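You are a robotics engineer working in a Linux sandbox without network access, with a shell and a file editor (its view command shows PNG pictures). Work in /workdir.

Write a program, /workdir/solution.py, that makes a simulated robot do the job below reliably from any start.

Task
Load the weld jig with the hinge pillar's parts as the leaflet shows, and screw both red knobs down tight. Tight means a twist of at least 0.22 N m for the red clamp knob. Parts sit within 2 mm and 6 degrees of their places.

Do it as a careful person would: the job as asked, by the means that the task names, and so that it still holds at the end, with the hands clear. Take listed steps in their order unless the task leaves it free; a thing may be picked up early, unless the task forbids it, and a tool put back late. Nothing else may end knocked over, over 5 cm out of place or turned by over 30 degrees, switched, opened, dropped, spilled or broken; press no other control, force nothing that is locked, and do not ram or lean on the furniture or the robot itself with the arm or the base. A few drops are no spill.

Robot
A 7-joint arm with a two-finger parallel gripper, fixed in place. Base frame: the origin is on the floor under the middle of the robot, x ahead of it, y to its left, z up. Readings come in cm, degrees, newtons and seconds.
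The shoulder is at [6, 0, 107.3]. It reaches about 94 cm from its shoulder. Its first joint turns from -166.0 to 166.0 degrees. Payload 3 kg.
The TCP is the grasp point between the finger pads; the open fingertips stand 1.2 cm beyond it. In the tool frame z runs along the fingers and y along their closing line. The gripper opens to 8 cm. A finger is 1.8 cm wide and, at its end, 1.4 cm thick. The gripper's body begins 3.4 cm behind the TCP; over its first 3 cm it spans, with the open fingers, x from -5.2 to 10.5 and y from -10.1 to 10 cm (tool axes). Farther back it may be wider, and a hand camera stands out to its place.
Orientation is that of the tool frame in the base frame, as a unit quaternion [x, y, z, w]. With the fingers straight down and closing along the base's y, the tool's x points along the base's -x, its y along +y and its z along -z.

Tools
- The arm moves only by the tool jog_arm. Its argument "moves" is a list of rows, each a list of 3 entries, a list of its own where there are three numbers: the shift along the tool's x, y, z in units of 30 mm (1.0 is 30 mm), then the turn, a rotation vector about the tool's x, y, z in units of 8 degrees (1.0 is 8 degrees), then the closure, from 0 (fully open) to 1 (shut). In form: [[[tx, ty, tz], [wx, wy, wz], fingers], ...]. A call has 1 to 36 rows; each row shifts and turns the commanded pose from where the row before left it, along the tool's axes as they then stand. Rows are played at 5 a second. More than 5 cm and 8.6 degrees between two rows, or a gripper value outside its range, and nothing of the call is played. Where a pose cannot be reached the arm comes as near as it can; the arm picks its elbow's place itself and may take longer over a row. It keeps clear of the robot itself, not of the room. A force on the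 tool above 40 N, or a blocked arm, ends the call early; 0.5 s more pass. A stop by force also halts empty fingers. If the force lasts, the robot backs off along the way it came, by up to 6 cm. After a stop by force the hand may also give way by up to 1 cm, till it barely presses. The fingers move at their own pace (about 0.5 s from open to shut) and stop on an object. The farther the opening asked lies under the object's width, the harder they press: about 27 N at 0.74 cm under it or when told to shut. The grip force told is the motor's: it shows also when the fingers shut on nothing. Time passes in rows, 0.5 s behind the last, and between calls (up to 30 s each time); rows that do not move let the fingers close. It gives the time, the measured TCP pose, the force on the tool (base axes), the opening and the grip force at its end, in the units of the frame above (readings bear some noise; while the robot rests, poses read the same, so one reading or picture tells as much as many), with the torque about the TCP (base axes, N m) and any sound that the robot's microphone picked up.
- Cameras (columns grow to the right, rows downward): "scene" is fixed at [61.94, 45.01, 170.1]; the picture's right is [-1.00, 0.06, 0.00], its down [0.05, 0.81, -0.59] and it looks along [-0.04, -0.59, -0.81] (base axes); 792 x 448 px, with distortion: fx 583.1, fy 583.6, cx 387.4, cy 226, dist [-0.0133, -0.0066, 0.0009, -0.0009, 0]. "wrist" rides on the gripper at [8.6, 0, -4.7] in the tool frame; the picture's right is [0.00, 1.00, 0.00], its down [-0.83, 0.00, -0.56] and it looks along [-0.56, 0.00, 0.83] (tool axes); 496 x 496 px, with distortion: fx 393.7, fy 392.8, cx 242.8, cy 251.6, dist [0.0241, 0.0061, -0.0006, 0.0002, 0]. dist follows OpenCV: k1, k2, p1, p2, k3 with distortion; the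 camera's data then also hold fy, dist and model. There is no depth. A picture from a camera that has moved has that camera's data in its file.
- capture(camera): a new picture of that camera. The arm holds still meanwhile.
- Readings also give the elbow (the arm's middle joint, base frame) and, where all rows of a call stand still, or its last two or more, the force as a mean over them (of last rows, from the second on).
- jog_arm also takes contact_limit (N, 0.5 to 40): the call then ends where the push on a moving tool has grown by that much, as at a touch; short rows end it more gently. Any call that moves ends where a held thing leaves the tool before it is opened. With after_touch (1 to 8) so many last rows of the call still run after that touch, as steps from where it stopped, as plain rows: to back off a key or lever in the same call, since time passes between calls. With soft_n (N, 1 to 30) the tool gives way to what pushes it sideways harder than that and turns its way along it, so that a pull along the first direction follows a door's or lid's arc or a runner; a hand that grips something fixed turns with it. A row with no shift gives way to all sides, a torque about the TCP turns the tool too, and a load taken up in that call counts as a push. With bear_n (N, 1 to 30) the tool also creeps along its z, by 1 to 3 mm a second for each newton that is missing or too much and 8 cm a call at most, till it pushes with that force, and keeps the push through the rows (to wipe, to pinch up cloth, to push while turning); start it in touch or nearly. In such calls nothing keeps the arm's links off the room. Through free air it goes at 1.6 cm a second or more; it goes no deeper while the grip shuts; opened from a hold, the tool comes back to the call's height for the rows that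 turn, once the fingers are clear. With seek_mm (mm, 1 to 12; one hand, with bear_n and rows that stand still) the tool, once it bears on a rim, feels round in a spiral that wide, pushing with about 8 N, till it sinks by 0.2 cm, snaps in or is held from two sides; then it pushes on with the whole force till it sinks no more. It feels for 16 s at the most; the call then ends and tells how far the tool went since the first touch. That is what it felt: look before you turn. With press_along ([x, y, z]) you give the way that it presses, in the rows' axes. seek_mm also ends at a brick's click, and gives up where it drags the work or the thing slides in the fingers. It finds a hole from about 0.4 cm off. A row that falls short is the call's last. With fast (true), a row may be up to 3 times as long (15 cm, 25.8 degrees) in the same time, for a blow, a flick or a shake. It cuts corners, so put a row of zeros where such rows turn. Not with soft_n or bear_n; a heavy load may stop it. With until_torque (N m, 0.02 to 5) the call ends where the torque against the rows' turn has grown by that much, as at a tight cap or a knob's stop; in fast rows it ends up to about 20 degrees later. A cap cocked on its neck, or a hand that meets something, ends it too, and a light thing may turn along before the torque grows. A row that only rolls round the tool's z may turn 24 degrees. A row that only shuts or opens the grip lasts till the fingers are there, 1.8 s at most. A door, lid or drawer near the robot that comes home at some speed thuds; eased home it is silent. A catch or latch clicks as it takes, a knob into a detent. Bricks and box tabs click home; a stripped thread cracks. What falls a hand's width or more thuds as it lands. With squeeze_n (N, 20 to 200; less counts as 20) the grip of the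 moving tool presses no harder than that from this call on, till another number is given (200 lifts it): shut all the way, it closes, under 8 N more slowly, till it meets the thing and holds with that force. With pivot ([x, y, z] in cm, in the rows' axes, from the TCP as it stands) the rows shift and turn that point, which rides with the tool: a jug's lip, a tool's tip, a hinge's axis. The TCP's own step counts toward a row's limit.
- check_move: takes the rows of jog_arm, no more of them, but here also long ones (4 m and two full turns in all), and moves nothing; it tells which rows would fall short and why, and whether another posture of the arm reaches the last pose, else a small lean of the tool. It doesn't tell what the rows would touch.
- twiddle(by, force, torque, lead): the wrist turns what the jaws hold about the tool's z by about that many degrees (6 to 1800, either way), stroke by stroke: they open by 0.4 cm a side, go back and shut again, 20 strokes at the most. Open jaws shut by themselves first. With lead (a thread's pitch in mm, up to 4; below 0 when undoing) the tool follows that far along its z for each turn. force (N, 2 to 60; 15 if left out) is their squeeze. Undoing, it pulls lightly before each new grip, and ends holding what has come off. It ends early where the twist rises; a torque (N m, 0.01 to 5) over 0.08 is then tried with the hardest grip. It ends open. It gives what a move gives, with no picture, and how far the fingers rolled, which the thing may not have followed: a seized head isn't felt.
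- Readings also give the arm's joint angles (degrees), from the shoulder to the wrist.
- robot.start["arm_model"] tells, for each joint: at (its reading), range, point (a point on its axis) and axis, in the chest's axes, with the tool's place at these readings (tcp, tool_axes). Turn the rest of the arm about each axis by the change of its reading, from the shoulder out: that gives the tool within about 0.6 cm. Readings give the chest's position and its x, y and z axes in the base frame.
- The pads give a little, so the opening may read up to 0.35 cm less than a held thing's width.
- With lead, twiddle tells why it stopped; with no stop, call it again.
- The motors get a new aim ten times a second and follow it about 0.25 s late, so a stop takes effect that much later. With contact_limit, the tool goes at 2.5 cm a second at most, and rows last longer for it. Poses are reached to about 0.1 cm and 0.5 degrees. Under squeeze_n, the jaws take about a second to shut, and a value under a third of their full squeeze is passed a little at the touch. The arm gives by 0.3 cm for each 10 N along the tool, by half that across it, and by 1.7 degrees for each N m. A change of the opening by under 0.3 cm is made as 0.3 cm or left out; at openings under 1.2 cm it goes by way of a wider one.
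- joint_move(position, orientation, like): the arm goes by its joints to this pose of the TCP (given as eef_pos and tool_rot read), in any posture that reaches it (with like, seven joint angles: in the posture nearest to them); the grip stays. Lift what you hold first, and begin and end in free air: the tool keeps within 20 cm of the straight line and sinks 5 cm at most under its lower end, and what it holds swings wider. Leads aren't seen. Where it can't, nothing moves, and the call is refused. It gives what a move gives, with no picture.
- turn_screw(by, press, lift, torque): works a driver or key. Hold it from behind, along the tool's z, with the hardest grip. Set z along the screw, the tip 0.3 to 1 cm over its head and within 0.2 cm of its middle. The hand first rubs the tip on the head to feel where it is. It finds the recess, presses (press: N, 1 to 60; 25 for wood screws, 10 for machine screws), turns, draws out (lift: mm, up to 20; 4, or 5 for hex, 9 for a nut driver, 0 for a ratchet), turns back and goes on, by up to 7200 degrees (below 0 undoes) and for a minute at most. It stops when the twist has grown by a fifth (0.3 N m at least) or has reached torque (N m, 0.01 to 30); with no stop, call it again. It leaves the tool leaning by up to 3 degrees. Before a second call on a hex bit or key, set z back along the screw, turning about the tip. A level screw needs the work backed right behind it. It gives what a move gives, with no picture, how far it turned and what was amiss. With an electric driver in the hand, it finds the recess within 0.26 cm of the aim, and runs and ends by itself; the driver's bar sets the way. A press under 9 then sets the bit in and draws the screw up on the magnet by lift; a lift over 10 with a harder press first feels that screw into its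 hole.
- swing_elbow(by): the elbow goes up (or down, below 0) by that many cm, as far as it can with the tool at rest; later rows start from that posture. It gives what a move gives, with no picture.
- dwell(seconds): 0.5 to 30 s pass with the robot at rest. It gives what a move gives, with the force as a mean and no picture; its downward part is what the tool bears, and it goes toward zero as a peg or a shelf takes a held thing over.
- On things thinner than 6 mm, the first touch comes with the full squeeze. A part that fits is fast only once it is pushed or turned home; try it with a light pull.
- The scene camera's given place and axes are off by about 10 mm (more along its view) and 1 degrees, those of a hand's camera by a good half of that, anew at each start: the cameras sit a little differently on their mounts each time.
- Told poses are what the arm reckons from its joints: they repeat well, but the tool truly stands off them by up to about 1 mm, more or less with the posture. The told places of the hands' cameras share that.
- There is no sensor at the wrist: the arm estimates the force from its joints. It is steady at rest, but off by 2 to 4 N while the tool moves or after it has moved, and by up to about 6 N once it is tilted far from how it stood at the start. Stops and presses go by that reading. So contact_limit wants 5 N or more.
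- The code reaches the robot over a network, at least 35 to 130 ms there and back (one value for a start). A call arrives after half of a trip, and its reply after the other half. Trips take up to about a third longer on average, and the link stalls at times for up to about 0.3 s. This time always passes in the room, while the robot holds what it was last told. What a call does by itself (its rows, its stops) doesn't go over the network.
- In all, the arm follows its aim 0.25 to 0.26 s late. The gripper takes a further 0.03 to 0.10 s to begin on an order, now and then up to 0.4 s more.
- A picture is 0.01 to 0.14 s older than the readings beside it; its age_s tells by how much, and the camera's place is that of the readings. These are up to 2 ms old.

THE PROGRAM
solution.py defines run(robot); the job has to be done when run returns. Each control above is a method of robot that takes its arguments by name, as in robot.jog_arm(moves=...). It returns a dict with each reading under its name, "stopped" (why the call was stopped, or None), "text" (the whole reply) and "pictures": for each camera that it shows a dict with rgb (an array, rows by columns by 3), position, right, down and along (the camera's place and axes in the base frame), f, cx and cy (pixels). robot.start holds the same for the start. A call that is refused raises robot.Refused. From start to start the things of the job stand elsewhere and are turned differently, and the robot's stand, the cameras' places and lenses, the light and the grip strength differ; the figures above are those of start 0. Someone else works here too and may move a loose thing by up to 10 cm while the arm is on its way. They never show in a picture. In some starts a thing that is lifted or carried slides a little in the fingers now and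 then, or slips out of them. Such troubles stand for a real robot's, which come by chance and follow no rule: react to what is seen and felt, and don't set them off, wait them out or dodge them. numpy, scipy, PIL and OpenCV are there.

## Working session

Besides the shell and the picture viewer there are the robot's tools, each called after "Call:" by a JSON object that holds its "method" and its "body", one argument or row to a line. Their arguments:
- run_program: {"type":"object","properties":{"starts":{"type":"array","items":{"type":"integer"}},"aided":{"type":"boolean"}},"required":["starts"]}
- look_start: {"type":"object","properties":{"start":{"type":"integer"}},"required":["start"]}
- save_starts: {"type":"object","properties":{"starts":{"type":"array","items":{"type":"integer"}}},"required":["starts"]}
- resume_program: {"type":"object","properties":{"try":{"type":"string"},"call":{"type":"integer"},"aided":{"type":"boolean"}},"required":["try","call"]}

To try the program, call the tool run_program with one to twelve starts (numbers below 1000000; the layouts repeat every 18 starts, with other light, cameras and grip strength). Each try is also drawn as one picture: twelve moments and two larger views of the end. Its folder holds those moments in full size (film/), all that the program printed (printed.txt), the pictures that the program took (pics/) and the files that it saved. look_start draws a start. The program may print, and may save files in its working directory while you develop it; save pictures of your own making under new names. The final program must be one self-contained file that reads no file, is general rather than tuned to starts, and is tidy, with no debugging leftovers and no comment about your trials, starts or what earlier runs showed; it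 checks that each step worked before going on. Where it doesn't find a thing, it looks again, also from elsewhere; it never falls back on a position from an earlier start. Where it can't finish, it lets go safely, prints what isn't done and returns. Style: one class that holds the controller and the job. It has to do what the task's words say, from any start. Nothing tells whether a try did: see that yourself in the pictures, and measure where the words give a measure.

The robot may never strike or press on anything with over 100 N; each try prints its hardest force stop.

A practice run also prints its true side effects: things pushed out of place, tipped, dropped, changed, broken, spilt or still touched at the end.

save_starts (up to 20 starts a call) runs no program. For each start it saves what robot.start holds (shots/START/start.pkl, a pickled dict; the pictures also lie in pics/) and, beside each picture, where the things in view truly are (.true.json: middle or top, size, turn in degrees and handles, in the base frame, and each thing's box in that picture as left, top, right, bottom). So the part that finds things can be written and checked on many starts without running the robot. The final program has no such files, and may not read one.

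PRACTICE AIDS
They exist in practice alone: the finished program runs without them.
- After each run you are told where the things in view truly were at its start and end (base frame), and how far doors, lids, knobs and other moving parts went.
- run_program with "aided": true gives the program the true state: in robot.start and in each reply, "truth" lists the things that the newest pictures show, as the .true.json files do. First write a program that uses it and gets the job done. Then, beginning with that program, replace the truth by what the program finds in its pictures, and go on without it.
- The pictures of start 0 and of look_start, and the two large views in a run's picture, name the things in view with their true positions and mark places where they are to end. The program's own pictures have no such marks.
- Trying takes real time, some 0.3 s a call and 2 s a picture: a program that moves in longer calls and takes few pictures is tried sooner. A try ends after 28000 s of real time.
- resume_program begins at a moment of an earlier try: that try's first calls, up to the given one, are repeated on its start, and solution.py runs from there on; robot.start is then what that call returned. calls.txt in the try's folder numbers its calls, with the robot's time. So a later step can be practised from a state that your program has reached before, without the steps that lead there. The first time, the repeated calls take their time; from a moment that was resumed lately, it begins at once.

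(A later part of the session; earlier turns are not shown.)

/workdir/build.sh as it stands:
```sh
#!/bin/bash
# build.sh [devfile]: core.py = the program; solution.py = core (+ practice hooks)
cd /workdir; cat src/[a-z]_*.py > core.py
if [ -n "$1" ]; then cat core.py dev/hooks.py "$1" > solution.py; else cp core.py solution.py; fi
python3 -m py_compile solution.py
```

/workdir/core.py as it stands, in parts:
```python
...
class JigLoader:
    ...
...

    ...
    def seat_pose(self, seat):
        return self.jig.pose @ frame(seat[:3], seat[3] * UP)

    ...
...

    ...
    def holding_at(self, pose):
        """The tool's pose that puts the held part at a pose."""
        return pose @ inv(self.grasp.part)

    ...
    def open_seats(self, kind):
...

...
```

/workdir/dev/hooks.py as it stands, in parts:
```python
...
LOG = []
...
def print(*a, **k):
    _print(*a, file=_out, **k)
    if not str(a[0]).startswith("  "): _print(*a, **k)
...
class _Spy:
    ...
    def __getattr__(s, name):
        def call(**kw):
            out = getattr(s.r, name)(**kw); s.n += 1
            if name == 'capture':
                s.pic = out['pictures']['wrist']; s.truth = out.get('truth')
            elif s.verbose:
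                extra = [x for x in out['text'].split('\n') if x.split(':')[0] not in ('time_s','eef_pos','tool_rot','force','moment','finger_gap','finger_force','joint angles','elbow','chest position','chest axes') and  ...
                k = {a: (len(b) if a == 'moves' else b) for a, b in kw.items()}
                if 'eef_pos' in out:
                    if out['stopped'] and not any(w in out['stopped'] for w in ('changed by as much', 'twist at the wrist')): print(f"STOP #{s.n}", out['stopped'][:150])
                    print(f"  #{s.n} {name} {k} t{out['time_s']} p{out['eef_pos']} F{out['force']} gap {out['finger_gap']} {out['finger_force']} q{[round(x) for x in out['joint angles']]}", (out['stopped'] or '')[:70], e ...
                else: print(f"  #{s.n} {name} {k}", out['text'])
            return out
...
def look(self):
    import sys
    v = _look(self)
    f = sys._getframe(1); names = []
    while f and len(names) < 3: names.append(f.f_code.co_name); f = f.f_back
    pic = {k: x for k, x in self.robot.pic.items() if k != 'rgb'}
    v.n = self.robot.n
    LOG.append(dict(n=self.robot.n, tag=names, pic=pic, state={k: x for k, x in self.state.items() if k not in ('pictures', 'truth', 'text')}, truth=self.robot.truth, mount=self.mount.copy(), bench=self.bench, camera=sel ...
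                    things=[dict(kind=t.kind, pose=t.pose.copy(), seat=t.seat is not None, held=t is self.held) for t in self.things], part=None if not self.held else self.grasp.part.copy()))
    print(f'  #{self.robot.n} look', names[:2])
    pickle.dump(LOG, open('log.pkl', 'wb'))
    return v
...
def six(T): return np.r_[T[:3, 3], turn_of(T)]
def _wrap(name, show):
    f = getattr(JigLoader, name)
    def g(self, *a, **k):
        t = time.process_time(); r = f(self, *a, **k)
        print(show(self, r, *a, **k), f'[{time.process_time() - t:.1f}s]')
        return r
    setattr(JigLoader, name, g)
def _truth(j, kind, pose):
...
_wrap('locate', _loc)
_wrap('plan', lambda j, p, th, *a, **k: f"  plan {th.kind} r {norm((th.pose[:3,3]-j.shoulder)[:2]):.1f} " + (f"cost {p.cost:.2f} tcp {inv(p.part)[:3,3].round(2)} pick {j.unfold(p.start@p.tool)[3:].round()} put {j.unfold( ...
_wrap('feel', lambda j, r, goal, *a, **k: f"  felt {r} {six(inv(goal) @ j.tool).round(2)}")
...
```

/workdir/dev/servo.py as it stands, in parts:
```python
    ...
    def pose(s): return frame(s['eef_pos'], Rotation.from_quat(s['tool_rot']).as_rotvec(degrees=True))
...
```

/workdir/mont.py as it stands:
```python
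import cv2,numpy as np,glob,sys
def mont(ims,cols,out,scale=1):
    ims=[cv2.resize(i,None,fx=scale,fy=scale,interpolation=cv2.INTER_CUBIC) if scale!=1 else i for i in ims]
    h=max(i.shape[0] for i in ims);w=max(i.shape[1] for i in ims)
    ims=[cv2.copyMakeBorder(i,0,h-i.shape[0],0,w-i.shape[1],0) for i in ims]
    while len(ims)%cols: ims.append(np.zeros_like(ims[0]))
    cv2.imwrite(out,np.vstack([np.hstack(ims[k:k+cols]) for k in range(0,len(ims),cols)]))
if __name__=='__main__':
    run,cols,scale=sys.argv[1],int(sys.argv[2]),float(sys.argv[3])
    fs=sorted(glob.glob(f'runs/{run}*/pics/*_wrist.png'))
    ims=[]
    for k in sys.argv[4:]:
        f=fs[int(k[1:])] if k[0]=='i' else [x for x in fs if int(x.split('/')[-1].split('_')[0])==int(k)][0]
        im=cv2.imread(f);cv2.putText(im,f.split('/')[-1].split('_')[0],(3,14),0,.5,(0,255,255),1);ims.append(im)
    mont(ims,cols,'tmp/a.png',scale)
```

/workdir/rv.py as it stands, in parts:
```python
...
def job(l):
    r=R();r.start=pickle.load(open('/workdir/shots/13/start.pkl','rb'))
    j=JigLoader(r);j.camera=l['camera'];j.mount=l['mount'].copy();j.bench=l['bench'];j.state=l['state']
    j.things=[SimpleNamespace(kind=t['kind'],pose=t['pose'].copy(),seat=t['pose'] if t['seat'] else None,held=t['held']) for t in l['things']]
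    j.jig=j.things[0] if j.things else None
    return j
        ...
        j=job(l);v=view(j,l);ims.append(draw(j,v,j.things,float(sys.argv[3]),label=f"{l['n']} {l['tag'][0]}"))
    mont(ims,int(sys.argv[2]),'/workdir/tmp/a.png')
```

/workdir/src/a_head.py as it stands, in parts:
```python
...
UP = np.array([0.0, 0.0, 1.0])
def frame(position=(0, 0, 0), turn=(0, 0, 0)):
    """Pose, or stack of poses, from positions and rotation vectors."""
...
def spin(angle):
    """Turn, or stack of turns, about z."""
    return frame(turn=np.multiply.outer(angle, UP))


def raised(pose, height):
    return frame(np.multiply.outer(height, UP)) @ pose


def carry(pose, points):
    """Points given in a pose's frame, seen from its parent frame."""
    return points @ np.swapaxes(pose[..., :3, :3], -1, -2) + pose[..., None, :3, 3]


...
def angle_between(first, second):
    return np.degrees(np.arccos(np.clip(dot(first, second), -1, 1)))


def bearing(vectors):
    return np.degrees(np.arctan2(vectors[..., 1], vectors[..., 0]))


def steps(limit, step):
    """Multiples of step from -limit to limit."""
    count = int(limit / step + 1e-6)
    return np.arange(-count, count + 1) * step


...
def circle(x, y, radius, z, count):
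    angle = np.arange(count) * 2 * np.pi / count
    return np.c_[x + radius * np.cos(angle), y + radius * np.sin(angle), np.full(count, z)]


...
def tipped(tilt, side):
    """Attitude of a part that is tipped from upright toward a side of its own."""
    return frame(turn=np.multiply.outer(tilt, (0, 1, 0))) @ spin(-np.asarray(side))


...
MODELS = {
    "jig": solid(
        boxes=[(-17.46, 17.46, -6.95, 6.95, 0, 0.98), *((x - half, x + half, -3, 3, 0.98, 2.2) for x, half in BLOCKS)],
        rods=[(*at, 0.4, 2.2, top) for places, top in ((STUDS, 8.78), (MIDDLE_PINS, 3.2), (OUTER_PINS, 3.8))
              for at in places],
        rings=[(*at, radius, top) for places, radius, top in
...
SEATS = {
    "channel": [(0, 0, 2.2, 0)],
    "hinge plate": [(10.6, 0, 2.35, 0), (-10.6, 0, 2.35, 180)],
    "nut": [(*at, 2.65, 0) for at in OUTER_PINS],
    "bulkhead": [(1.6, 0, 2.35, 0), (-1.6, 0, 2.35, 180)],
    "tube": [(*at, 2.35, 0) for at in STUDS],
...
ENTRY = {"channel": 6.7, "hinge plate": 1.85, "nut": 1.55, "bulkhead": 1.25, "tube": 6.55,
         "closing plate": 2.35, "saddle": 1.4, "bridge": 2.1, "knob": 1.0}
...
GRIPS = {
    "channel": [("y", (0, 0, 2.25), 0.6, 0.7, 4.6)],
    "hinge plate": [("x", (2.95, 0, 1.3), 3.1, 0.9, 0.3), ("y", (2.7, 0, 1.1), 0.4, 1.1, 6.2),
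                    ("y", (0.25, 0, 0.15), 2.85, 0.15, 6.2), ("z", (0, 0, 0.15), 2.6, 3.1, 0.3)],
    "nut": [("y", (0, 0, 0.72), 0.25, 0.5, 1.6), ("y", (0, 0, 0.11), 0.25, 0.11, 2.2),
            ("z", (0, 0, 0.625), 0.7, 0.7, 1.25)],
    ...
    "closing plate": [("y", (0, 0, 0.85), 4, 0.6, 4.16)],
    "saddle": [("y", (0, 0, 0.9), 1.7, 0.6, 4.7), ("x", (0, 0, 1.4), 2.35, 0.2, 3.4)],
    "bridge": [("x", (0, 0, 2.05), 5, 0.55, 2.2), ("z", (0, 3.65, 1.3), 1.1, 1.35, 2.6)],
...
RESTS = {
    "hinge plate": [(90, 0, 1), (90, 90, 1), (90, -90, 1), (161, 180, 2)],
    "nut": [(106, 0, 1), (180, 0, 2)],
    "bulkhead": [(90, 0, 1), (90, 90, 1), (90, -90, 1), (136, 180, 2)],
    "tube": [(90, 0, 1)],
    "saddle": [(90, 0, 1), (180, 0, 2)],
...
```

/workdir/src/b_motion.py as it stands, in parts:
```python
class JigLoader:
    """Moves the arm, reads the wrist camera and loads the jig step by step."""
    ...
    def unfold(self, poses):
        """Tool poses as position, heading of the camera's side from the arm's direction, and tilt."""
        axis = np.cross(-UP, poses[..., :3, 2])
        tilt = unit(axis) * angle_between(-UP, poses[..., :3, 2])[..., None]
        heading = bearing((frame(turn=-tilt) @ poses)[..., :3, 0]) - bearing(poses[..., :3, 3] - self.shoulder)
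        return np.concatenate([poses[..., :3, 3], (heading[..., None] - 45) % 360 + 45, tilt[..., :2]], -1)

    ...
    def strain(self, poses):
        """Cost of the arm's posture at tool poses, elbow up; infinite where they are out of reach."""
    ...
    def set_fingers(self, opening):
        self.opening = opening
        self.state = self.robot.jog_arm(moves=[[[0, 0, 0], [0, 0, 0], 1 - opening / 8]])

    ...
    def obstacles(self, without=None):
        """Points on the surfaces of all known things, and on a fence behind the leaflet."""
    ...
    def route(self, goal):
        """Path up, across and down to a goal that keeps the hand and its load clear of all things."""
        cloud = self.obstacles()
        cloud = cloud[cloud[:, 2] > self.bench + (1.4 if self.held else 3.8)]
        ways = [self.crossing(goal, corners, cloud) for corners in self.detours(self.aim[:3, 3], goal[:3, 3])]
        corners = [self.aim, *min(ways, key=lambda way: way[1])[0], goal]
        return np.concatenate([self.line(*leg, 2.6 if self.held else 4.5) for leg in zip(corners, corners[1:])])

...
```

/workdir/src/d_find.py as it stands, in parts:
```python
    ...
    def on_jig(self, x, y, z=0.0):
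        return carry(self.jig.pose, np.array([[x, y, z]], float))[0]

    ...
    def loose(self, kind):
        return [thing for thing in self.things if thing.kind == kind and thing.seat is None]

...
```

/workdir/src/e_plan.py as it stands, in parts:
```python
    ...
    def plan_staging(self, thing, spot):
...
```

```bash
        return sum(thing.kind == kind for thing in self.things) < len(SEATS[kind])

    def forget(self, thing):
        self.things = [other for other in self.things if other is not thing]
        self.lost = np.array([*carry(thing.pose, MODELS[thing.kind].middle[None])[0, :2], self.bench])

    def leads(self, kind, lost):
        """Yields places where a missing part may be: where it went missing, wherever
        pictures of the bench show its colour, the nearest first, and on the jig."""
        places = [self.on_jig(x, y) for x, y in product((-12, 12, -35, 35, -52, 52), (-8, 14))]
        along_jig = [self.on_jig(x, 0) for x in (0, -12, 12)]
        if lost is not None:
            yield lost
            places = sorted([lost, *places], key=lambda place: norm(place - lost))
        for number, place in enumerate(places):
            view = self.look_at(place, 38, slants=(10, 25, 40))
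            if view:
                spots = [self.back_project(view, patch, self.bench + 1).mean(0)
                         for patch in self.patches(view, kind, 0.3)[1]]
                spots = [spot for spot in spots if norm(spot - place) < 20
                         and np.all(np.abs(carry(inv(self.jig.pose), spot[None])[0, :2] - (0, 5)) < (60, 27))]
                yield from sorted(spots, key=lambda spot: norm(spot - place))
            if number == 0 and lost is not None:
                yield from sorted((spot for spot in along_jig if norm(spot - lost) < 16),
                                  key=lambda spot: norm(spot - lost))
        yield from along_jig

    def search(self, kind):
        """Looks for a part that went missing or, if none did, for all of the kind that are not known."""
        lost, self.lost, tried = self.lost, None, []
        if lost is None and not self.missing(kind):
            return
        for place in self.leads(kind, lost):
            if all(norm((place - other)[:2]) > 3.5 for other in tried):
                if not self.examine(kind, place):
                    tried.append(place)
                elif lost is not None or not self.missing(kind):
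                    return

''')
between(D,'    def free_spot',None,'''    def free_spot(self, thing):
        """A place for a thing, well within reach, where a picture shows bare bench, or None."""
        radius = min(MODELS[thing.kind].radius, 9)
        spots = carry(self.jig.pose, grid(steps(44, 2), steps(12, 2) + 2, [0]))
        spots = spots[np.abs(norm((spots - self.shoulder)[:, :2], axis=1) - 56) < 14]
        room = norm(spots[:, None, :2] - self.obstacles()[::5, :2], axis=2).min(1) - radius
        merit = np.minimum(room, 10) - 0.05 * sum(norm(spots - each.pose[:3, 3], axis=1) for each in (thing, self.jig))
        disc = np.vstack([circle(0, 0, ring, 0, 40) for ring in np.arange(0.5, radius + 3, 0.5)])
        for _ in range(4):
            looked_at = spots[merit.argmax()]
            view = self.look_at(looked_at, 38, slants=(10, 25, 40))
            if view:
                bare = self.sample(self.mask(view, "bench"), self.project(view, spots[:, None] + disc)).mean(1) > 0.99
                if (bare & (room > 2)).any():
                    return spots[np.where(bare & (room > 2), merit, -np.inf).argmax()]
            merit[norm(spots - looked_at, axis=1) < 12] -= 100
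        return None
''')

P='src/e_plan.py'
between(P,'    def grasps(self','        tools = frame(np.c_[along','''    def grasps(self, kind, grip):
        """Tool poses on a pair of faces, in the part's frame, and what each costs in firmness."""
        axis, middle, length, height, _ = grip
        faces = frame(middle, {"x": (0, 0, 90), "y": (0, 0, 0), "z": (90, 0, 0)}[axis])
        along, upward, pitch, flip = grid(steps(min(length, 3) + 0.5, 0.5 if length > 1 else 0.2),
                                          steps(height + 1.05, 0.15 if height < 2.5 else 0.4), np.arange(-180, 180, 7.5),
                                          (0, 180) if MODELS[kind].folds == 1 or axis == "z" else [0]).T
''')
sub(P,'''        touch = np.clip(0.5 + (length - spots[..., 0]) / 0.2, 0, 1) * np.clip(0.5 + (height - spots[..., 2]) / 0.2, 0, 1)
''','''        touch = np.clip(0.5 + ((length, height) - spots[..., ::2]) / 0.2, 0, 1).prod(-1)
''')
sub(P,'''    def stances(self, poses, tools, boxes, cloud, lean=55):''','''    def stances(self, poses, tools, boxes, cloud, lean):''')
between(P,'    def plan(self',None,'''    def plan(self, thing, grip, goals, prices, leans, skew=0):
        """Best way to take a thing by a pair of faces and to set it down at one of the goal poses, or None.
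        Each goal has its price; the tool may lean so far where it takes and where it puts. With a skew the
        open fingers come down at that angle to the faces and turn the thing as they close."""
        model, width, spread = MODELS[thing.kind], grip[4], thing.kind == "channel"
        take, release = (2.6, 3.4) if spread else (max(width + 1.2, 1.5), max(width + 0.7, 1.3))
        take = min(8, take + abs(skew) / 15)
        tools, cost = self.grasps(thing.kind, grip)
        closing = tools[0, :3, 1]
        starts = thing.pose @ model.twins
        if thing.kind == "tube" and thing.pose[2, 2] < 0.5:
            starts = np.concatenate([starts, starts @ frame(2 * model.middle, (180, 0, 0))])
        starts = starts[np.abs(starts[:, 2, :3] @ closing) < 0.8]
        ends = (goals[:, None] @ model.twins).reshape(-1, 4, 4)
        kept = np.unique(ends.round(3) + 0, axis=0, return_index=True)[1]
        kept = kept[np.abs(ends[kept, 2, :3] @ closing) < 0.36]
        if not len(starts) or not len(kept):
            return None
        ends, goal = ends[kept], kept // model.folds
        askew = tools.copy()
        askew[:, :3, :3] = (spin(skew) @ tools)[:, :3, :3]
        cloud = self.obstacles(without=thing)
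        taking = self.stances(starts, askew, self.hand(width, take), cloud, leans[0])
        able = np.isfinite(taking.cost).any(0)
        if not able.any():
            return None
        tools, askew, cost = tools[able], askew[able], cost[able]
        taking.poses, taking.cost, taking.room = taking.poses[:, able], taking.cost[:, able], taking.room[:, able]
        putting = self.stances(raised(ends, 0.1), tools, self.hand(width, release), cloud, leans[1])
        putting.cost += prices[goal, None]
        across = np.abs(dot(model.surface - grip[1], closing))
        beside = across < width / 2 + 1.2 if spread else across > width / 2 + 0.05
        checks = [(tools, self.hand(take, take if spread else width)[:len(FINGER)], model.surface[beside]),
                  (tools, PALM, model.surface)] + [(askew, self.hand(take), model.surface)] * (skew != 0)
        sides = [SimpleNamespace(poses=poses[None], cost=np.zeros((1, len(tools))), boxes=boxes, cloud=points,
                                 room=np.full((1, len(tools)), 0.6)) for poses, boxes, points in checks]
        found = self.cheapest(cost + 0.7 * self.setbacks * self.dice.random(len(cost)), [taking, putting, *sides])
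        if not found:
            return None
        total, best, (start, end, *_) = found
        return SimpleNamespace(cost=total + abs(skew) / 15, start=starts[start], end=ends[end], goal=goal[end],
                               tool=askew[best], part=inv(tools[best]), width=width, take=take, release=release)

    def plan_fitting(self, thing, seats):
        """Best way to bring a thing straight to one of the seats, or None."""
        goals = np.array([self.seat_pose(seat) for seat in seats])
        prices = 0.01 * norm((goals - thing.pose)[:, :3, 3], axis=1)
        return self.plan(thing, GRIPS[thing.kind][0], goals, prices, (55, 10 if thing.kind == "knob" else 55))

    def landings(self, thing):
        """Yields poses on a level top in which a thing can be let go, and their prices. It may be
        left short of a rest, as long as it falls into that rest by itself."""
        model, down = MODELS[thing.kind], -thing.pose[2, :3]
        for tilt, side, moves in [(0, 0, 0)] + RESTS.get(thing.kind, []) * (not self.stands(thing)):
            rest = max(tipped(tilt, side) @ model.twins, key=lambda twin: -twin[2, :3] @ down)
            axis, angle = unit(np.cross(down, -rest[2, :3])), angle_between(down, -rest[2, :3])
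            for short in (0, 15, 30, 45, 60):
                poses = rest @ frame(turn=np.outer(np.arange(short + 8), axis)) @ frame(-model.balance)
                heights = -carry(poses, model.hull)[..., 2].min(1)
                if short == 0 or (short < angle - 15 and np.all(np.diff(heights[3:]) > 0)):
                    yield raised(poses[short], heights[short]), 10 * moves + short / 25

    def plan_staging(self, thing, spot):
        """Best way to move a thing to a spot on the bench, as near to upright as can be, or None."""
        poses, prices = map(np.array, zip(*self.landings(thing)))
        goals = (frame(spot) @ spin(np.arange(0, 360, 30))[:, None] @ poses).reshape(-1, 4, 4)
        prices, grips = np.tile(prices, 12), GRIPS[thing.kind]
        plans = [self.plan(thing, grips[0], goals, prices, (80, 80))]
        if not plans[0] or plans[0].cost > 3:
            plans += [self.plan(thing, grip, goals, prices + 1, (80, 80)) for grip in grips[1:]]
            if self.stands(thing) and thing.kind != "channel":
                plans += [self.plan(thing, grips[0], goals, prices, (55, 55), skew) for skew in (-30, -15, 15, 30)]
        return min(filter(None, plans), key=lambda plan: plan.cost, default=None)

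    def stands(self, thing):
        """Whether a part stands upright on the bench."""
        return thing.pose[2, 2] > 0.999 and thing.pose[2, 3] < self.bench + 0.1

    def seat_pose(self, seat):
        return self.jig.pose @ frame(seat[:3], seat[3] * UP)
''')
E
cat > src/f_job.py <<'E'

    # ---------------------------------------------------------------- handling a part

    def holding(self):
        """Whether the fingers' gap is that of the held part."""
        width = self.grasp.width
        return max(0.4 * width, width - 0.5) < self.state["finger_gap"] < width + 0.5

    def measure_hold(self, wide=True):
        """Measures how the held part lies in the fingers; returns the share of its edges that fits."""
        view, thing = self.look(), self.held
        steady = self.fit([view], thing, thing.pose, [0.03] * 3 + [0.5] * 3, view.tool, reaches=(3, 2))[1]
        pose, share = self.locate(view, thing, thing.pose, (0.3, 0.1, 0.3, 2, 4, 2), view.tool)
        if share < 0.55 and wide:
            wider = self.locate(view, thing, thing.pose, (0.8, 0.1, 0.8, 2, 10, 2), view.tool, step=0.22)
            pose, share = wider if wider[1] > share + 0.1 else (pose, share)
        if share > max(steady + 0.1, 0.4 if wide else 0.55):
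            thing.pose, self.grasp.part = pose, inv(view.tool) @ pose
        return max(share, steady)

    def check_hold(self):
        """Whether the held part is felt and seen in the fingers."""
        return self.holding() and self.measure_hold() > 0.4

    def holding_at(self, pose):
        """The tool's pose that puts the held part at a pose."""
        return pose @ inv(self.grasp.part)

    def let_go(self):
        """Frees the held part and draws the hand back from it."""
        self.set_fingers(self.grasp.release)
        self.held.pose, self.held = self.tool @ self.grasp.part, None
        self.rise(3, 0.6)
        self.glide(raised(self.aim @ frame((0, 0, -2)), 2))

    def set_down(self, tool):
        """Takes the tool to a pose where the held part touches down, and lets go.
        Tells whether the part was still in the fingers then."""
        if self.holding() and not self.travel(raised(tool, 3)) and self.holding():
            tool = raised(self.aim, self.bench + 1.3 - self.aim[2, 3])
        if self.holding() and self.feel(raised(tool, 0.8)):
            self.feel(raised(tool, 0.05), 0.25)
        kept = self.holding()
        self.let_go()
        return kept

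    def put_back(self):
        """Gives up a hold. The part, if it is still there, goes back to where it was taken; it is then looked for."""
        thing = self.held
        self.setbacks += self.holding()
        self.set_down(self.grasp.start @ self.grasp.tool)
        self.forget(thing)

    def pick(self, thing, plan):
        """Looks at a part from close by, grips it as planned and lifts it; tells whether it is in the fingers."""
        self.set_fingers(plan.take)
        if not self.travel(raised(plan.start @ plan.tool @ frame((0, 0, -4)), 4)):
            self.setbacks += 1
            return False
        pose, share = self.locate(self.look(), thing, plan.start, (0.5, 0.5, 0, 0, 0, 4))
        if share < (0.35 if thing.examined else 0.72 if MODELS[thing.kind].folds == 1 else 0.5):
            self.forget(thing)
            return False
        thing.pose = plan.start = pose
        grip = pose @ plan.tool
        back = unit(UP - grip[2, 1] * grip[:3, 1])
        self.glide(frame(4 * back) @ grip)
        if self.feel(frame(0.8 * back) @ grip):
            self.feel(grip, 0.25)
        if not self.near(self.tool, grip, 0.35, 3):
            self.glide(frame(5 * back) @ self.aim, 0.8)
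            self.setbacks += 1
            self.forget(thing)
            return False
        self.set_fingers(5.6 if thing.kind == "channel" else 0)
        self.held, self.grasp = thing, plan
        miss = (inv(self.tool) @ grip)[:3, 3]
        plan.part = frame(miss * (1, 0, 1)) @ plan.part
        if self.holding() and self.feel(raised(self.aim, 3), 0.5, 16):
            if self.check_hold():
                return True
            self.put_back()
        else:
            self.setbacks += 1
            self.let_go()
            self.forget(thing)
        return False

    def stage(self, thing):
        """Moves a part that can't go straight to its seat to a spot where it is easier to take."""
        spot = self.free_spot(thing)
        plan = self.plan_staging(thing, spot) if spot is not None else None
        if not plan:
            self.setbacks += 1
            self.forget(thing)
        elif self.pick(thing, plan):
            if self.travel(self.holding_at(raised(plan.end, 3))):
                self.measure_hold()
            if self.set_down(self.holding_at(plan.end)) and plan.end[2, 2] > 0.999:
                thing.pose, thing.staged, thing.examined = plan.end, True, False
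            else:
                self.forget(thing)

    def is_seated(self, kind, pose, seat, slack=1.0):
        model = MODELS[kind]
        offset = max(inv(seat) @ pose @ model.twins, key=np.trace)
        turn = turn_of(offset) * (1, 1, model.folds <= 2)
        return norm(offset[:2, 3]) < 0.25 * slack and abs(offset[2, 3]) < 0.28 * slack and norm(turn) < 4 * slack

    def has_room(self, tool):
        """Whether the hand can stand at a pose and open there."""
        boxes = self.hand(self.grasp.width, self.grasp.release)
        return np.isfinite(self.strain(tool)) and self.distance(tool, boxes, self.obstacles()) > -0.05

    def lower(self, pose):
        """Lowers the held part from the tips of its pins to a pose; tells whether it went down."""
        kind = self.held.kind
        if self.feel(self.holding_at(raised(pose, ENTRY[kind] - 0.9)), 0.2):
            self.feel(self.holding_at(raised(pose, 0.1)), 0.35)
        if not self.holding():
            return False
        self.measure_hold(wide=False)
        return self.is_seated(kind, self.held.pose, raised(self.grasp.end, 0.1), 1.4)

    def start_thread(self, pose):
        """Sets the held knob on its stud and turns it a little; a light pull tells whether it took."""
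        self.feel(self.holding_at(raised(pose, 0.2)), 0.15)
        height = (self.tool @ self.grasp.part)[2, 3] - pose[2, 3] - 0.08
        turned = self.holding_at(raised(pose, height) @ spin(np.arange(0, -61, -6)))
        return (self.holding() and not self.follow(turned)
                and not self.feel(raised(self.aim, 0.8), 0.1) and self.holding())

    def insert(self):
        """Carries the held part over its seat and brings it onto the pins, trying again if it catches."""
        kind, end = self.held.kind, self.grasp.end
        hover = raised(end, max(ENTRY[kind] + 1, self.bench + 6.2 - end[2, 3]))
        if not self.travel(self.holding_at(hover)):
            return False
        for shift in [(0, 0, 0), (0, 0, 0), *circle(0, 0, 0.17, 0, 4)]:
            if not self.check_hold() or not self.has_room(self.holding_at(raised(end, 0.1))):
                return False
            pose = frame(shift) @ end
            self.glide(self.holding_at(frame(shift) @ hover), 1.0)
            if self.holding() and self.feel(self.holding_at(raised(pose, ENTRY[kind] + 0.35))):
                if self.start_thread(pose) if kind == "knob" else self.lower(pose):
                    return True
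            if self.holding():
                self.rise(self.holding_at(hover)[2, 3] - self.aim[2, 3], 0.5)
        return False

    def tighten(self, seat):
        """Screws down the knob that stands on a stud; tells whether the twist rose as asked."""
        self.set_fingers(5.2)
        centred = self.fold(np.array([*raised(seat, 2.7)[:3, 3], 180, 0, 0]))
        if not self.travel(raised(centred, 4)) or not self.feel(centred):
            return False
        roll = self.state["joint angles"][6]
        for torque in KNOB_TORQUES:
            self.state = self.robot.twiddle(by=1800, lead=1.25, torque=torque)
            if self.state["stopped"]:
                break
        tight = "twist" in (self.state["stopped"] or "")
        self.aim = self.tool
        rolled = self.state["joint angles"][6] - roll
        rolled += (turn_of(inv(centred) @ self.aim)[2] - rolled + 180) % 360 - 180
        self.follow(self.aim @ spin(np.linspace(0, -rolled, int(abs(rolled) / 7) + 2)))
        self.rise(5)
        return tight

    def inspect(self, thing, seat):
        """Looks whether a part sits on its seat, from elsewhere too if need be."""
        for headings in (None, (120, 150), (210, 240)):
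            view = self.look_at(seat[:3, 3], 18, slants=(15, 30), headings=headings) if headings else self.look()
            if view:
                pose, share = self.locate(view, thing, seat, (0.2, 0.2, 0.2, 2, 2, 3))
                if share > 0.5 and self.is_seated(thing.kind, pose, seat):
                    return True
        return False

    # ---------------------------------------------------------------- the job

    def open_seats(self, kind):
        taken = [thing.seat for thing in self.things if thing.kind == kind]
        return [seat for seat in SEATS[kind] if seat not in taken]

    def seat_under(self, thing):
        """The open seat that a part is found on, or None. A knob may stand anywhere on its thread."""
        for seat in self.open_seats(thing.kind):
            for height in (0, 0.5, 1) if thing.kind == "knob" else [0]:
                if self.is_seated(thing.kind, thing.pose, raised(self.seat_pose(seat), height), 1.2):
                    return seat
        return None

    def bring(self, thing):
        """Takes a part to one of the open seats and returns that seat; or, failing that, nearer to being fitted."""
        seats = self.open_seats(thing.kind)
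        plan = self.plan_fitting(thing, seats) if self.stands(thing) or thing.kind == "channel" else None
        if not plan or plan.cost > 7 + 5 * thing.staged + 2 * self.setbacks:
            self.stage(thing)
        elif self.pick(thing, plan):
            if not self.insert():
                self.put_back()
                return None
            self.let_go()
            if thing.kind == "knob" or self.inspect(thing, plan.end):
                return seats[plan.goal]
            self.setbacks += 1
            self.forget(thing)
        return None

    def advance(self, thing):
        """One attempt to get a loose part fitted."""
        seat = self.seat_under(thing) or self.bring(thing)
        if seat:
            pose = self.seat_pose(seat)
            if thing.kind != "knob" or (self.tighten(pose) and self.inspect(thing, pose)):
                thing.pose, thing.seat, self.setbacks = pose, seat, 0
            else:
                self.setbacks += 1
                self.forget(thing)

    def load(self, kind):
        """Fills all seats of a kind, first with the parts that have fallen; tells whether that worked."""
        for _ in range(3 * len(SEATS[kind]) + 14):
            if not self.open_seats(kind) or self.setbacks > 7:
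                break
            if self.lost is not None or not self.loose(kind):
                self.search(kind)
            if not self.loose(kind):
                break
            self.advance(max(self.loose(kind), key=lambda thing: (not self.stands(thing), thing.staged, thing.share)))
        return not self.open_seats(kind)

    def work(self):
        """Does the job; returns what could not be done, or None."""
        if not self.find_jig():
            return "the jig was not found"
        self.find_leaflet()
        if not self.calibrate():
            return "the jig could not be measured"
        self.survey()
        for kind in SEATS:
            self.search(kind)
        for step, kind in enumerate(SEATS):
            if not self.load(kind):
                return "not fitted: " + ", ".join(list(SEATS)[step:])
        return None

    def run(self):
        try:
            undone = self.work()
        except self.robot.Refused as refusal:
            undone = f"the robot refused a move ({refusal})"
        self.aim = self.tool
        if self.held:
            self.put_back()
        self.rise(max(0, self.bench + 22 - self.aim[2, 3]), 2)
        print(f"Not done: {undone}." if undone else "The jig is loaded and both knobs are tight.")


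def run(robot):
    JigLoader(robot).run()
E
./build.sh && awk 'length>120{print FILENAME": "FNR}' src/*.py; wc -l core.py
```

```text
src/e_plan.py: 9
1411 core.py
```

```bash
cd /workdir && python3 - <<'E'
def sub(path, old, new, count=1):
    s=open(path).read()
    assert s.count(old)>=1, (path, old[:60])
    open(path,'w').write(s.replace(old,new,count))
def between(path, a, b, new):
    s=open(path).read(); i=s.index(a); j=s.index(b,i) if b else len(s)
    open(path,'w').write(s[:i]+new+s[j:])
sub('src/e_plan.py','''                                          steps(height + 1.05, 0.15 if height < 2.5 else 0.4), np.arange(-180, 180, 7.5),
''','''                                          steps(height + 1.05, 0.15 if height < 2.5 else 0.4),
                                          np.arange(-180, 180, 7.5),
''')
H='dev/hooks.py'
sub(H,"seat=t.seat is not None, held=t is self.held)","seat=t.seat, held=t is self.held, share=getattr(t, 'share', 0))")
sub(H,"bench=self.bench, camera=self.camera,","bench=self.bench, camera=self.camera, bias=self.bias, tint=self.tint,")
between(H,"_wrap('plan'",None,'''def _plan(j, p, th, *a, **k):
    return f"  plan {th.kind} r {norm((th.pose[:3,3]-j.shoulder)[:2]):.1f} " + (f"cost {p.cost:.2f} w {p.width} tcp {inv(p.part)[:3,3].round(2)} pick {j.unfold(p.start@p.tool)[3:].round()} put {j.unfold(p.end@inv(p.part))[3:].round()} tilt {_tilt(p.start)}->{_tilt(p.end)}" if p else 'NONE')
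def _tilt(T): return round(float(angle_between(UP, T[:3, 2])))
def _rec(j, r, views, kind, centre):
    LOG[-1]['rec'] = dict(ns=[v.n for v in views], kind=kind, centre=centre, pose=r[0], share=r[1]); pickle.dump(LOG, open('log.pkl', 'wb'))
    return f"  recognise {kind} #{j.robot.n} {r[1]:.2f} " + ('' if r[0] is None else f"J {carry(inv(j.jig.pose) @ r[0], MODELS[kind].middle[None])[0].round(1)} tilt {_tilt(r[0])} side {bearing(-r[0][2,:3]):.0f} {_truth(j, kind, r[0])}")
_wrap('plan_fitting', _plan)
_wrap('plan_staging', _plan)
_wrap('recognise', _rec)
_wrap('feel', lambda j, r, goal, *a, **k: f"  felt {r} {six(inv(goal) @ j.tool).round(2)}")
_wrap('calibrate', lambda j, r: f"  calibrated {r} jig {six(j.jig.pose)} mount {six(j.mount)} bias {j.bias} cam {j.camera[:3,3]}")
_wrap('survey', lambda j, r, *a, **k: f"  survey {[(t.kind, round(t.share, 2)) for t in j.things if t.seat is None and t.kind in SEATS]}")
_wrap('pick', lambda j, r, th, *a: f"  pick {th.kind} {r} #{j.robot.n}")
_wrap('insert', lambda j, r, *a: f"  insert {r} #{j.robot.n}")
for _n in ('lower', 'start_thread', 'check_hold', 'has_room', 'tighten', 'travel'):
    _wrap(_n, lambda j, r, *a, _n=_n: f"  {_n} {r} #{j.robot.n} {j.held.kind if j.held else ''}")
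_wrap('inspect', lambda j, r, th, *a: f"  inspect {th.kind} {r} #{j.robot.n}")
_wrap('stage', lambda j, r, th: f"  stage {th.kind} #{j.robot.n}")
_wrap('forget', lambda j, r, th: f"  forget {th.kind} #{j.robot.n} at {th.pose[:3,3].round(1)}")
_wrap('load', lambda j, r, kind: f"{'  ' if r else ''}load {kind} {r} #{j.robot.n}")
''')
sub(H,'''print(f"STOP #{s.n}"''','''print(f"  STOP #{s.n}"''')
sub('rv.py',"seat=t['pose'] if t['seat'] else None,held=t['held'])","seat=t['seat'] or None,held=t['held'],share=.8,examined=False,staged=False)")
sub('rv.py',"j.state=l['state']\n    j.things","j.state=l['state'];j.bias=l.get('bias',j.bias);j.tint=l.get('tint');j.aim=j.tool\n    j.things")
E
cat > dev/drops.py <<'E'
# practice only: opens the fingers at random moments of a carry, to rehearse the recovery
RATE = 0.55
_rng = None; _count = {}
_travel = JigLoader.travel
def travel(self, goal):
    key = (self.held.kind, len(self.open_seats(self.held.kind))) if self.held else None
    if self.held and _count.get(key, 0) < 1 and _rng.random() < (0.25 if key[0] == 'channel' else RATE):
        path = self.route(goal)
        if len(path) > 8:
            _count[key] = _count.get(key, 0) + 1
            k = int(_rng.integers(1, len(path) + 1)) if _rng.random() < 0.6 else int(_rng.integers(max(1, len(path) - 9), len(path) + 1))
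            rows = self.rows(path[:k + 2])
            rows += [[[0, 0, 0], [0, 0, 0], 0]] * (k + 2 - len(rows))
            for row in rows[k:]: row[2] = 1 - (2.0 if key[0] == 'channel' else min(8, self.grasp.width + 1.6)) / 8
            cut = max(0, len(rows) - 36)
            for first in range(0, cut, 36): self.robot.jog_arm(moves=rows[first:min(first + 36, cut)])
            self.state = self.robot.jog_arm(moves=rows[cut:]); self.aim = self.tool
            self.set_fingers(2.0 if key[0] == 'channel' else 0)
            print(f"  DROP {key[0]} #{self.robot.n} row {k}/{len(path)} J {(inv(self.jig.pose) @ self.tool @ self.grasp.part)[:3,3].round(1)} holding {self.holding()}")
            if not self.holding(): return False
    return _travel(self, goal)
JigLoader.travel = travel
_load = JigLoader.load
def load(self, kind):
    ok = _load(self, kind); self.setbacks = 0
    return ok or kind not in ('channel', 'closing plate')
JigLoader.load = load
def run(robot):
    global _rng
    _rng = np.random.default_rng(int(robot.start['pictures']['wrist']['rgb'].sum()))
    j = JigLoader(_Spy(robot)); j.run()
    print('end', j.robot.n, 'calls', len(LOG), 'pics', round(time.process_time()), 's cpu', sum(_count.values()), 'drops')
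E
./build.sh dev/drops.py
cat > t_stage.py <<'E'
from rv import *
import time
L=load('015_start7');l=[l for l in L if l['tag'][0]=='pick'][0]
for t in l['things']: t['seat']=None
j=job(l);rng=np.random.default_rng(1)
def show(p): return 'NONE' if not p else f"cost {p.cost:.1f} w {p.width} tcp {inv(p.part)[:3,3].round(1)} pick {j.unfold(p.start@p.tool)[3:].round()} put {j.unfold(p.end@inv(p.part))[3:].round()} end tilt {angle_between(UP,p.end[:3,2]):.0f} side {bearing(-p.end[2,:3]):.0f}"
j.things=[t for t in j.things if t.kind in('jig','leaflet')]
for kind,rests in RESTS.items():
    if sys.argv[1:] and kind not in sys.argv[1:]: continue
    m=MODELS[kind]
    for tilt,side,n in rests:
        for rep in range(2):
            p=spin(rng.uniform(0,360))@tipped(tilt,side);p=frame(j.on_jig(rng.uniform(-25,25),-12,-carry(p,m.hull)[:,2].min()))@p
            th=SimpleNamespace(kind=kind,pose=p,seat=None);j.things.append(th);t=time.time()
            print(kind,tilt,side,show(j.plan_staging(th,j.on_jig(-30,0))),f'{time.time()-t:.1f}s');j.things.pop()
E
python3 t_stage.py
```

```text
hinge plate 90 0 cost 4.9 w 6.2 tcp [ 0.3 -0.   0.4] pick [334.   4. -60.] put [188.   0.   0.] end tilt 30 side -0 3.0s
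hinge plate 90 0 cost 4.1 w 6.2 tcp [ 0.8 -0.   0.3] pick [201. -30.  23.] put [188.   7.  -0.] end tilt 45 side -0 2.8s
hinge plate 90 90 cost 3.7 w 0.3 tcp [ 3.  -0.5  1.6] pick [229.  -7.  -3.] put [219.  19.  11.] end tilt 60 side 90 4.0s
hinge plate 90 90 cost 3.4 w 0.3 tcp [ 3.  -0.   1.9] pick [233.  26.  14.] put [217. -26. -15.] end tilt 30 side 90 4.0s
hinge plate 90 -90 cost 3.6 w 0.3 tcp [2.9 0.  1.9] pick [293.   9. -29.] put [187.  30.  -0.] end tilt 30 side -90 5.2s
hinge plate 90 -90 cost 3.8 w 0.3 tcp [3.  1.  1.9] pick [219.  22.   0.] put [190. -22.   0.] end tilt 45 side -90 4.0s
hinge plate 161 180 cost 16.3 w 6.2 tcp [ 2.2 -0.  -0.7] pick [256.  23.  13.] put [100.  -0.  52.] end tilt 120 side 0 1.6s
hinge plate 161 180 cost 16.2 w 6.2 tcp [-0.2  0.  -0.9] pick [227.  25.   9.] put [99. -0. 52.] end tilt 120 side 0 1.4s
nut 106 0 cost 11.5 w 2.2 tcp [ 0.6 -0.   0.1] pick [163.  -6.   6.] put [188.  -8.  -0.] end tilt 106 side -180 3.3s
nut 106 0 cost 6.0 w 2.2 tcp [-0.6 -0.   0.4] pick [360. -15.   5.] put [248. -22. -39.] end tilt 45 side -0 3.3s
nut 180 0 cost 13.7 w 2.2 tcp [ 0.4  0.  -0.5] pick [168. -33.  19.] put [249.  11.  19.] end tilt 121 side -180 1.2s
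nut 180 0 cost 13.6 w 2.2 tcp [ 0.4  0.  -0.5] pick [176. -16.  34.] put [249.  11.  19.] end tilt 121 side -180 1.2s
bulkhead 90 0 cost 5.2 w 6.8 tcp [-0.8  0.   0.3] pick [122.   9.  36.] put [280.   0.  22.] end tilt 30 side -0 1.1s
bulkhead 90 0 cost 4.6 w 6.8 tcp [-0.4 -0.   0.6] pick [302.  12. -43.] put [128.   7. -13.] end tilt 30 side -0 1.1s
bulkhead 90 90 cost 3.1 w 0.2 tcp [1.4 0.  2. ] pick [209. -38.  24.] put [189.  30.  -0.] end tilt 15 side 90 3.4s
bulkhead 90 90 cost 3.3 w 0.2 tcp [1.4 0.  2. ] pick [283.   5. -45.] put [189.  30.  -0.] end tilt 15 side 90 4.6s
bulkhead 90 -90 cost 3.4 w 0.2 tcp [1.4 0.5 1.8] pick [185.   5.  -5.] put [189. -23.   0.] end tilt 60 side -90 3.6s
bulkhead 90 -90 cost 3.6 w 0.2 tcp [1.4 0.5 1.8] pick [191.   5.  -6.] put [189. -23.   0.] end tilt 60 side -90 3.7s
bulkhead 136 180 cost 7.0 w 6.8 tcp [1.9 0.  0.4] pick [318.  -4.  16.] put [99.  0. 60.] end tilt 60 side 180 1.2s
bulkhead 136 180 cost 6.4 w 6.8 tcp [ 1.9 -0.   0.8] pick [261. -12. -45.] put [188.  30.  -0.] end tilt 60 side 180 1.4s
tube 90 0 cost 4.3 w 1.8 tcp [-0.6 -0.   3.3] pick [196.   6.  -5.] put [98.  0. 67.] end tilt 15 side -0 9.8s
tube 90 0 cost 5.4 w 1.8 tcp [-0.6 -0.   3.8] pick [137.   0.   0.] put [278.   0. -75.] end tilt 15 side -0 10.7s
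saddle 90 0 cost 4.5 w 4.7 tcp [-0.5  0.   1.6] pick [245.  19.  12.] put [188. -22.   0.] end tilt 45 side -0 0.7s
saddle 90 0 cost 5.0 w 4.7 tcp [ 0.5 -0.   1.8] pick [319.   3. -45.] put [128.   7. -13.] end tilt 30 side -180 0.9s
saddle 180 0 NONE 0.2s
saddle 180 0 NONE 0.2s
bridge 90 90 cost 3.1 w 2.2 tcp [0.  1.  2.3] pick [208. -42.  16.] put [188.  30.  -0.] end tilt 15 side -90 4.9s
bridge 90 90 cost 2.9 w 2.2 tcp [0.  0.  2.3] pick [168. -42.  16.] put [188.  30.  -0.] end tilt 15 side -90 4.1s
bridge 90 0 cost 14.2 w 2.6 tcp [-0.5  3.5  1.3] pick [183. -18.  24.] put [249.  30.  52.] end tilt 90 side -90 0.6s
bridge 90 0 cost 14.9 w 2.6 tcp [1.  3.9 1.3] pick [345.  37. -37.] put [219.  32.  19.] end tilt 90 side -90 0.6s
bridge 180 0 cost 14.9 w 2.2 tcp [-0. -0.  1.] pick [284.  -2.  15.] put [278.   0. -75.] end tilt 90 side 90 0.5s
bridge 180 0 cost 14.7 w 2.2 tcp [-0. -0.  1.] pick [277.  14.  18.] put [99.  0. 67.] end tilt 90 side 90 0.5s
knob 90 0 cost 3.5 w 3.4 tcp [-0.2  0.   1.8] pick [230.  19.  12.] put [98.  0. 52.] end tilt 15 side -0 17.7s
knob 90 0 cost 10.5 w 3.4 tcp [ 0.4 -0.   1.6] pick [206.  -7.   2.] put [188.  -7.  -0.] end tilt 90 side -180 16.5s
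knob 180 0 cost 13.8 w 3.4 tcp [-0.2  0.   0.8] pick [261.  21.   8.] put [99. -0. 52.] end tilt 105 side -0 0.9s
knob 180 0 cost 13.8 w 3.4 tcp [-0.2  0.   0.8] pick [264.  13.  18.] put [99. -0. 52.] end tilt 105 side -0 1.0s
```

```bash
cd /workdir && python3 - <<'E'
def sub(path, old, new, count=1):
    s=open(path).read()
    assert s.count(old)>=1, (path, old[:60])
    open(path,'w').write(s.replace(old,new,count))
sub('src/a_head.py','("x", (0, 0, 1.4), 2.35, 0.2, 3.4)','("x", (0, 2.26, 0.8), 0.5, 0.8, 3.4)')
sub('src/e_plan.py','''(0, 180) if MODELS[kind].folds == 1 or axis == "z" else [0]).T''','''[0] if MODELS[kind].folds > 1 and grip is GRIPS[kind][0] else (0, 180)).T''')
sub('src/e_plan.py','for short in (0, 15, 30, 45, 60):','for short in (0, 15, 30, 45, 55, 68):')
E
./build.sh dev/drops.py
cat > t_stage2.py <<'E'
from rv import *
import time
L=load('015_start7');l=[l for l in L if l['tag'][0]=='pick'][0]
for t in l['things']: t['seat']=None
j=job(l);rng=np.random.default_rng(1)
j.things=[t for t in j.things if t.kind in('jig','leaflet')]
for kind,i in [('nut',0),('knob',0),('tube',0),('saddle',1),('hinge plate',3),('bridge',1)]:
    m=MODELS[kind];tilt,side,n=RESTS[kind][i];out=[];t=time.time()
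    for yaw in range(0,360,60):
        p=spin(yaw)@tipped(tilt,side);p=frame(j.on_jig(-32,-4,-carry(p,m.hull)[:,2].min()))@p
        th=SimpleNamespace(kind=kind,pose=p,seat=None);j.things.append(th)
        q=j.plan_staging(th,j.on_jig(32,0));j.things.pop()
        out.append('NONE' if not q else f"{q.cost:.1f}/w{q.width}/{norm(j.unfold(q.start@q.tool)[4:]):.0f}>{norm(j.unfold(q.end@inv(q.part))[4:]):.0f}/s{angle_between(UP,q.end[:3,2]):.0f}")
    print(kind,tilt,*out,f'{(time.time()-t)/6:.1f}s')
E
python3 t_stage2.py
```

```text
nut 106 5.0/w2.2/23>27/s55 5.2/w2.2/23>27/s55 5.0/w2.2/31>20/s55 5.2/w2.2/31>20/s55 5.0/w2.2/8>42/s55 5.0/w2.2/8>42/s55 4.6s
knob 90 3.2/w3.4/22>52/s15 3.4/w3.4/22>52/s15 10.1/w3.4/0>0/s90 3.3/w3.4/52>22/s15 3.5/w3.4/22>52/s15 3.3/w3.4/22>52/s15 14.9s
tube 90 3.8/w1.8/15>60/s15 3.7/w1.8/7>67/s15 3.8/w1.8/15>60/s15 3.8/w1.8/15>60/s15 3.8/w1.8/7>67/s15 3.8/w1.8/7>67/s15 8.5s
saddle 180 21.6/w3.4/0>0/s180 21.8/w3.4/0>0/s180 21.8/w3.4/0>0/s180 21.6/w3.4/0>0/s180 21.8/w3.4/0>0/s180 21.8/w3.4/0>0/s180 0.5s
hinge plate 161 7.3/w6.2/26>67/s68 7.5/w6.2/26>67/s68 15.3/w6.2/26>52/s120 7.5/w6.2/48>45/s68 7.7/w6.2/18>75/s68 7.3/w6.2/26>67/s68 1.7s
bridge 90 14.4/w2.6/22>67/s90 14.3/w2.6/37>52/s90 14.3/w2.6/30>60/s90 14.3/w2.6/22>67/s90 14.2/w2.6/45>45/s90 14.3/w2.6/37>52/s90 0.6s
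```

```bash
cd /workdir && cat > t_route.py <<'E'
from rv import *
import time
L=load('015_start7');ls=[l for l in L if l['tag'][0]=='pick']
ims=[]
for l in ls[:12]:
    j=job(l);f=l['fits'][0];kind=f['kind']
    for t in j.things:
        if t.seat: t.seat=min(SEATS[t.kind],key=lambda s:norm(j.seat_pose(s)[:3,3]-t.pose[:3,3]))
    th=min(j.loose(kind),key=lambda t:norm(t.pose[:3,3]-f['pose'][:3,3]))
    p=j.plan_fitting(th,j.open_seats(kind))
    if not p: continue
    j.held,j.grasp=th,p;j.aim=raised(p.start@p.tool,3);j.state=dict(j.state,finger_gap=p.width)
    t=time.time();path=j.route(j.holding_at(raised(p.end,max(ENTRY[kind]+1,j.bench+6.2-p.end[2,3]))));dt=time.time()-t
    P=(inv(j.jig.pose)@path@p.part)[:,:3,3]
    print(kind,len(path),f'{dt:.1f}s',np.isinf(j.strain(path)).sum(),' '.join(f'{z:.1f}' for z in P[::2,2]))
    im=np.full((240,560,3),255,'u1');px=lambda q:(int(280+q[0]*4.5),int(140-q[1]*4.5))
    for q in carry(inv(j.jig.pose),j.obstacles()): cv2.circle(im,px(q),1,(150,150,150),-1)
    for q in P: cv2.circle(im,px(q),2,(255-int(q[2]*20),0,int(q[2]*25)),-1)
    cv2.putText(im,kind,(3,14),0,.5,(0,0,0),1);ims.append(im)
mont(ims,3,'tmp/a.png')
E
python3 t_route.py
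```

```text
channel 25 2.1s 0 3.0 2.8 2.8 3.0 5.9 8.7 10.2 10.2 10.2 10.2 10.2 10.2 9.9
hinge plate 21 2.8s 0 5.5 5.6 5.6 5.5 5.3 3.9 5.2 6.7 6.7 6.6 6.2
hinge plate 42 4.9s 0 3.0 2.8 2.8 2.8 3.8 3.9 3.9 3.9 4.0 3.6 4.1 5.5 6.5 6.5 6.5 6.5 6.6 6.6 6.5 6.5 6.5
nut 15 2.2s 0 3.0 2.8 3.6 6.4 6.4 7.2 7.4 6.2
nut 22 3.2s 0 3.0 2.8 2.8 2.8 2.8 2.8 5.0 6.5 7.1 7.1 7.1
nut 20 2.8s 0 3.0 2.8 2.8 2.8 2.8 2.8 5.0 6.4 6.4 7.2
nut 22 3.5s 2 3.0 2.8 2.8 2.8 2.8 3.5 6.4 6.7 6.7 5.9 6.4
bulkhead 42 5.1s 0 3.0 2.9 2.9 2.9 3.0 3.0 3.3 3.3 3.1 3.1 3.1 3.1 3.1 3.0 3.3 6.2 6.4 8.9 9.7 9.4 7.7
bulkhead 29 3.7s 0 3.0 2.9 3.0 3.1 3.1 3.2 3.2 3.2 4.7 6.3 6.7 9.6 9.7 9.2 6.2
tube 16 3.0s 0 3.0 2.8 3.5 6.4 6.5 8.7 10.2 10.2
tube 20 3.7s 0 3.0 2.8 3.8 3.8 3.8 5.9 7.2 10.1 10.2 10.2
```

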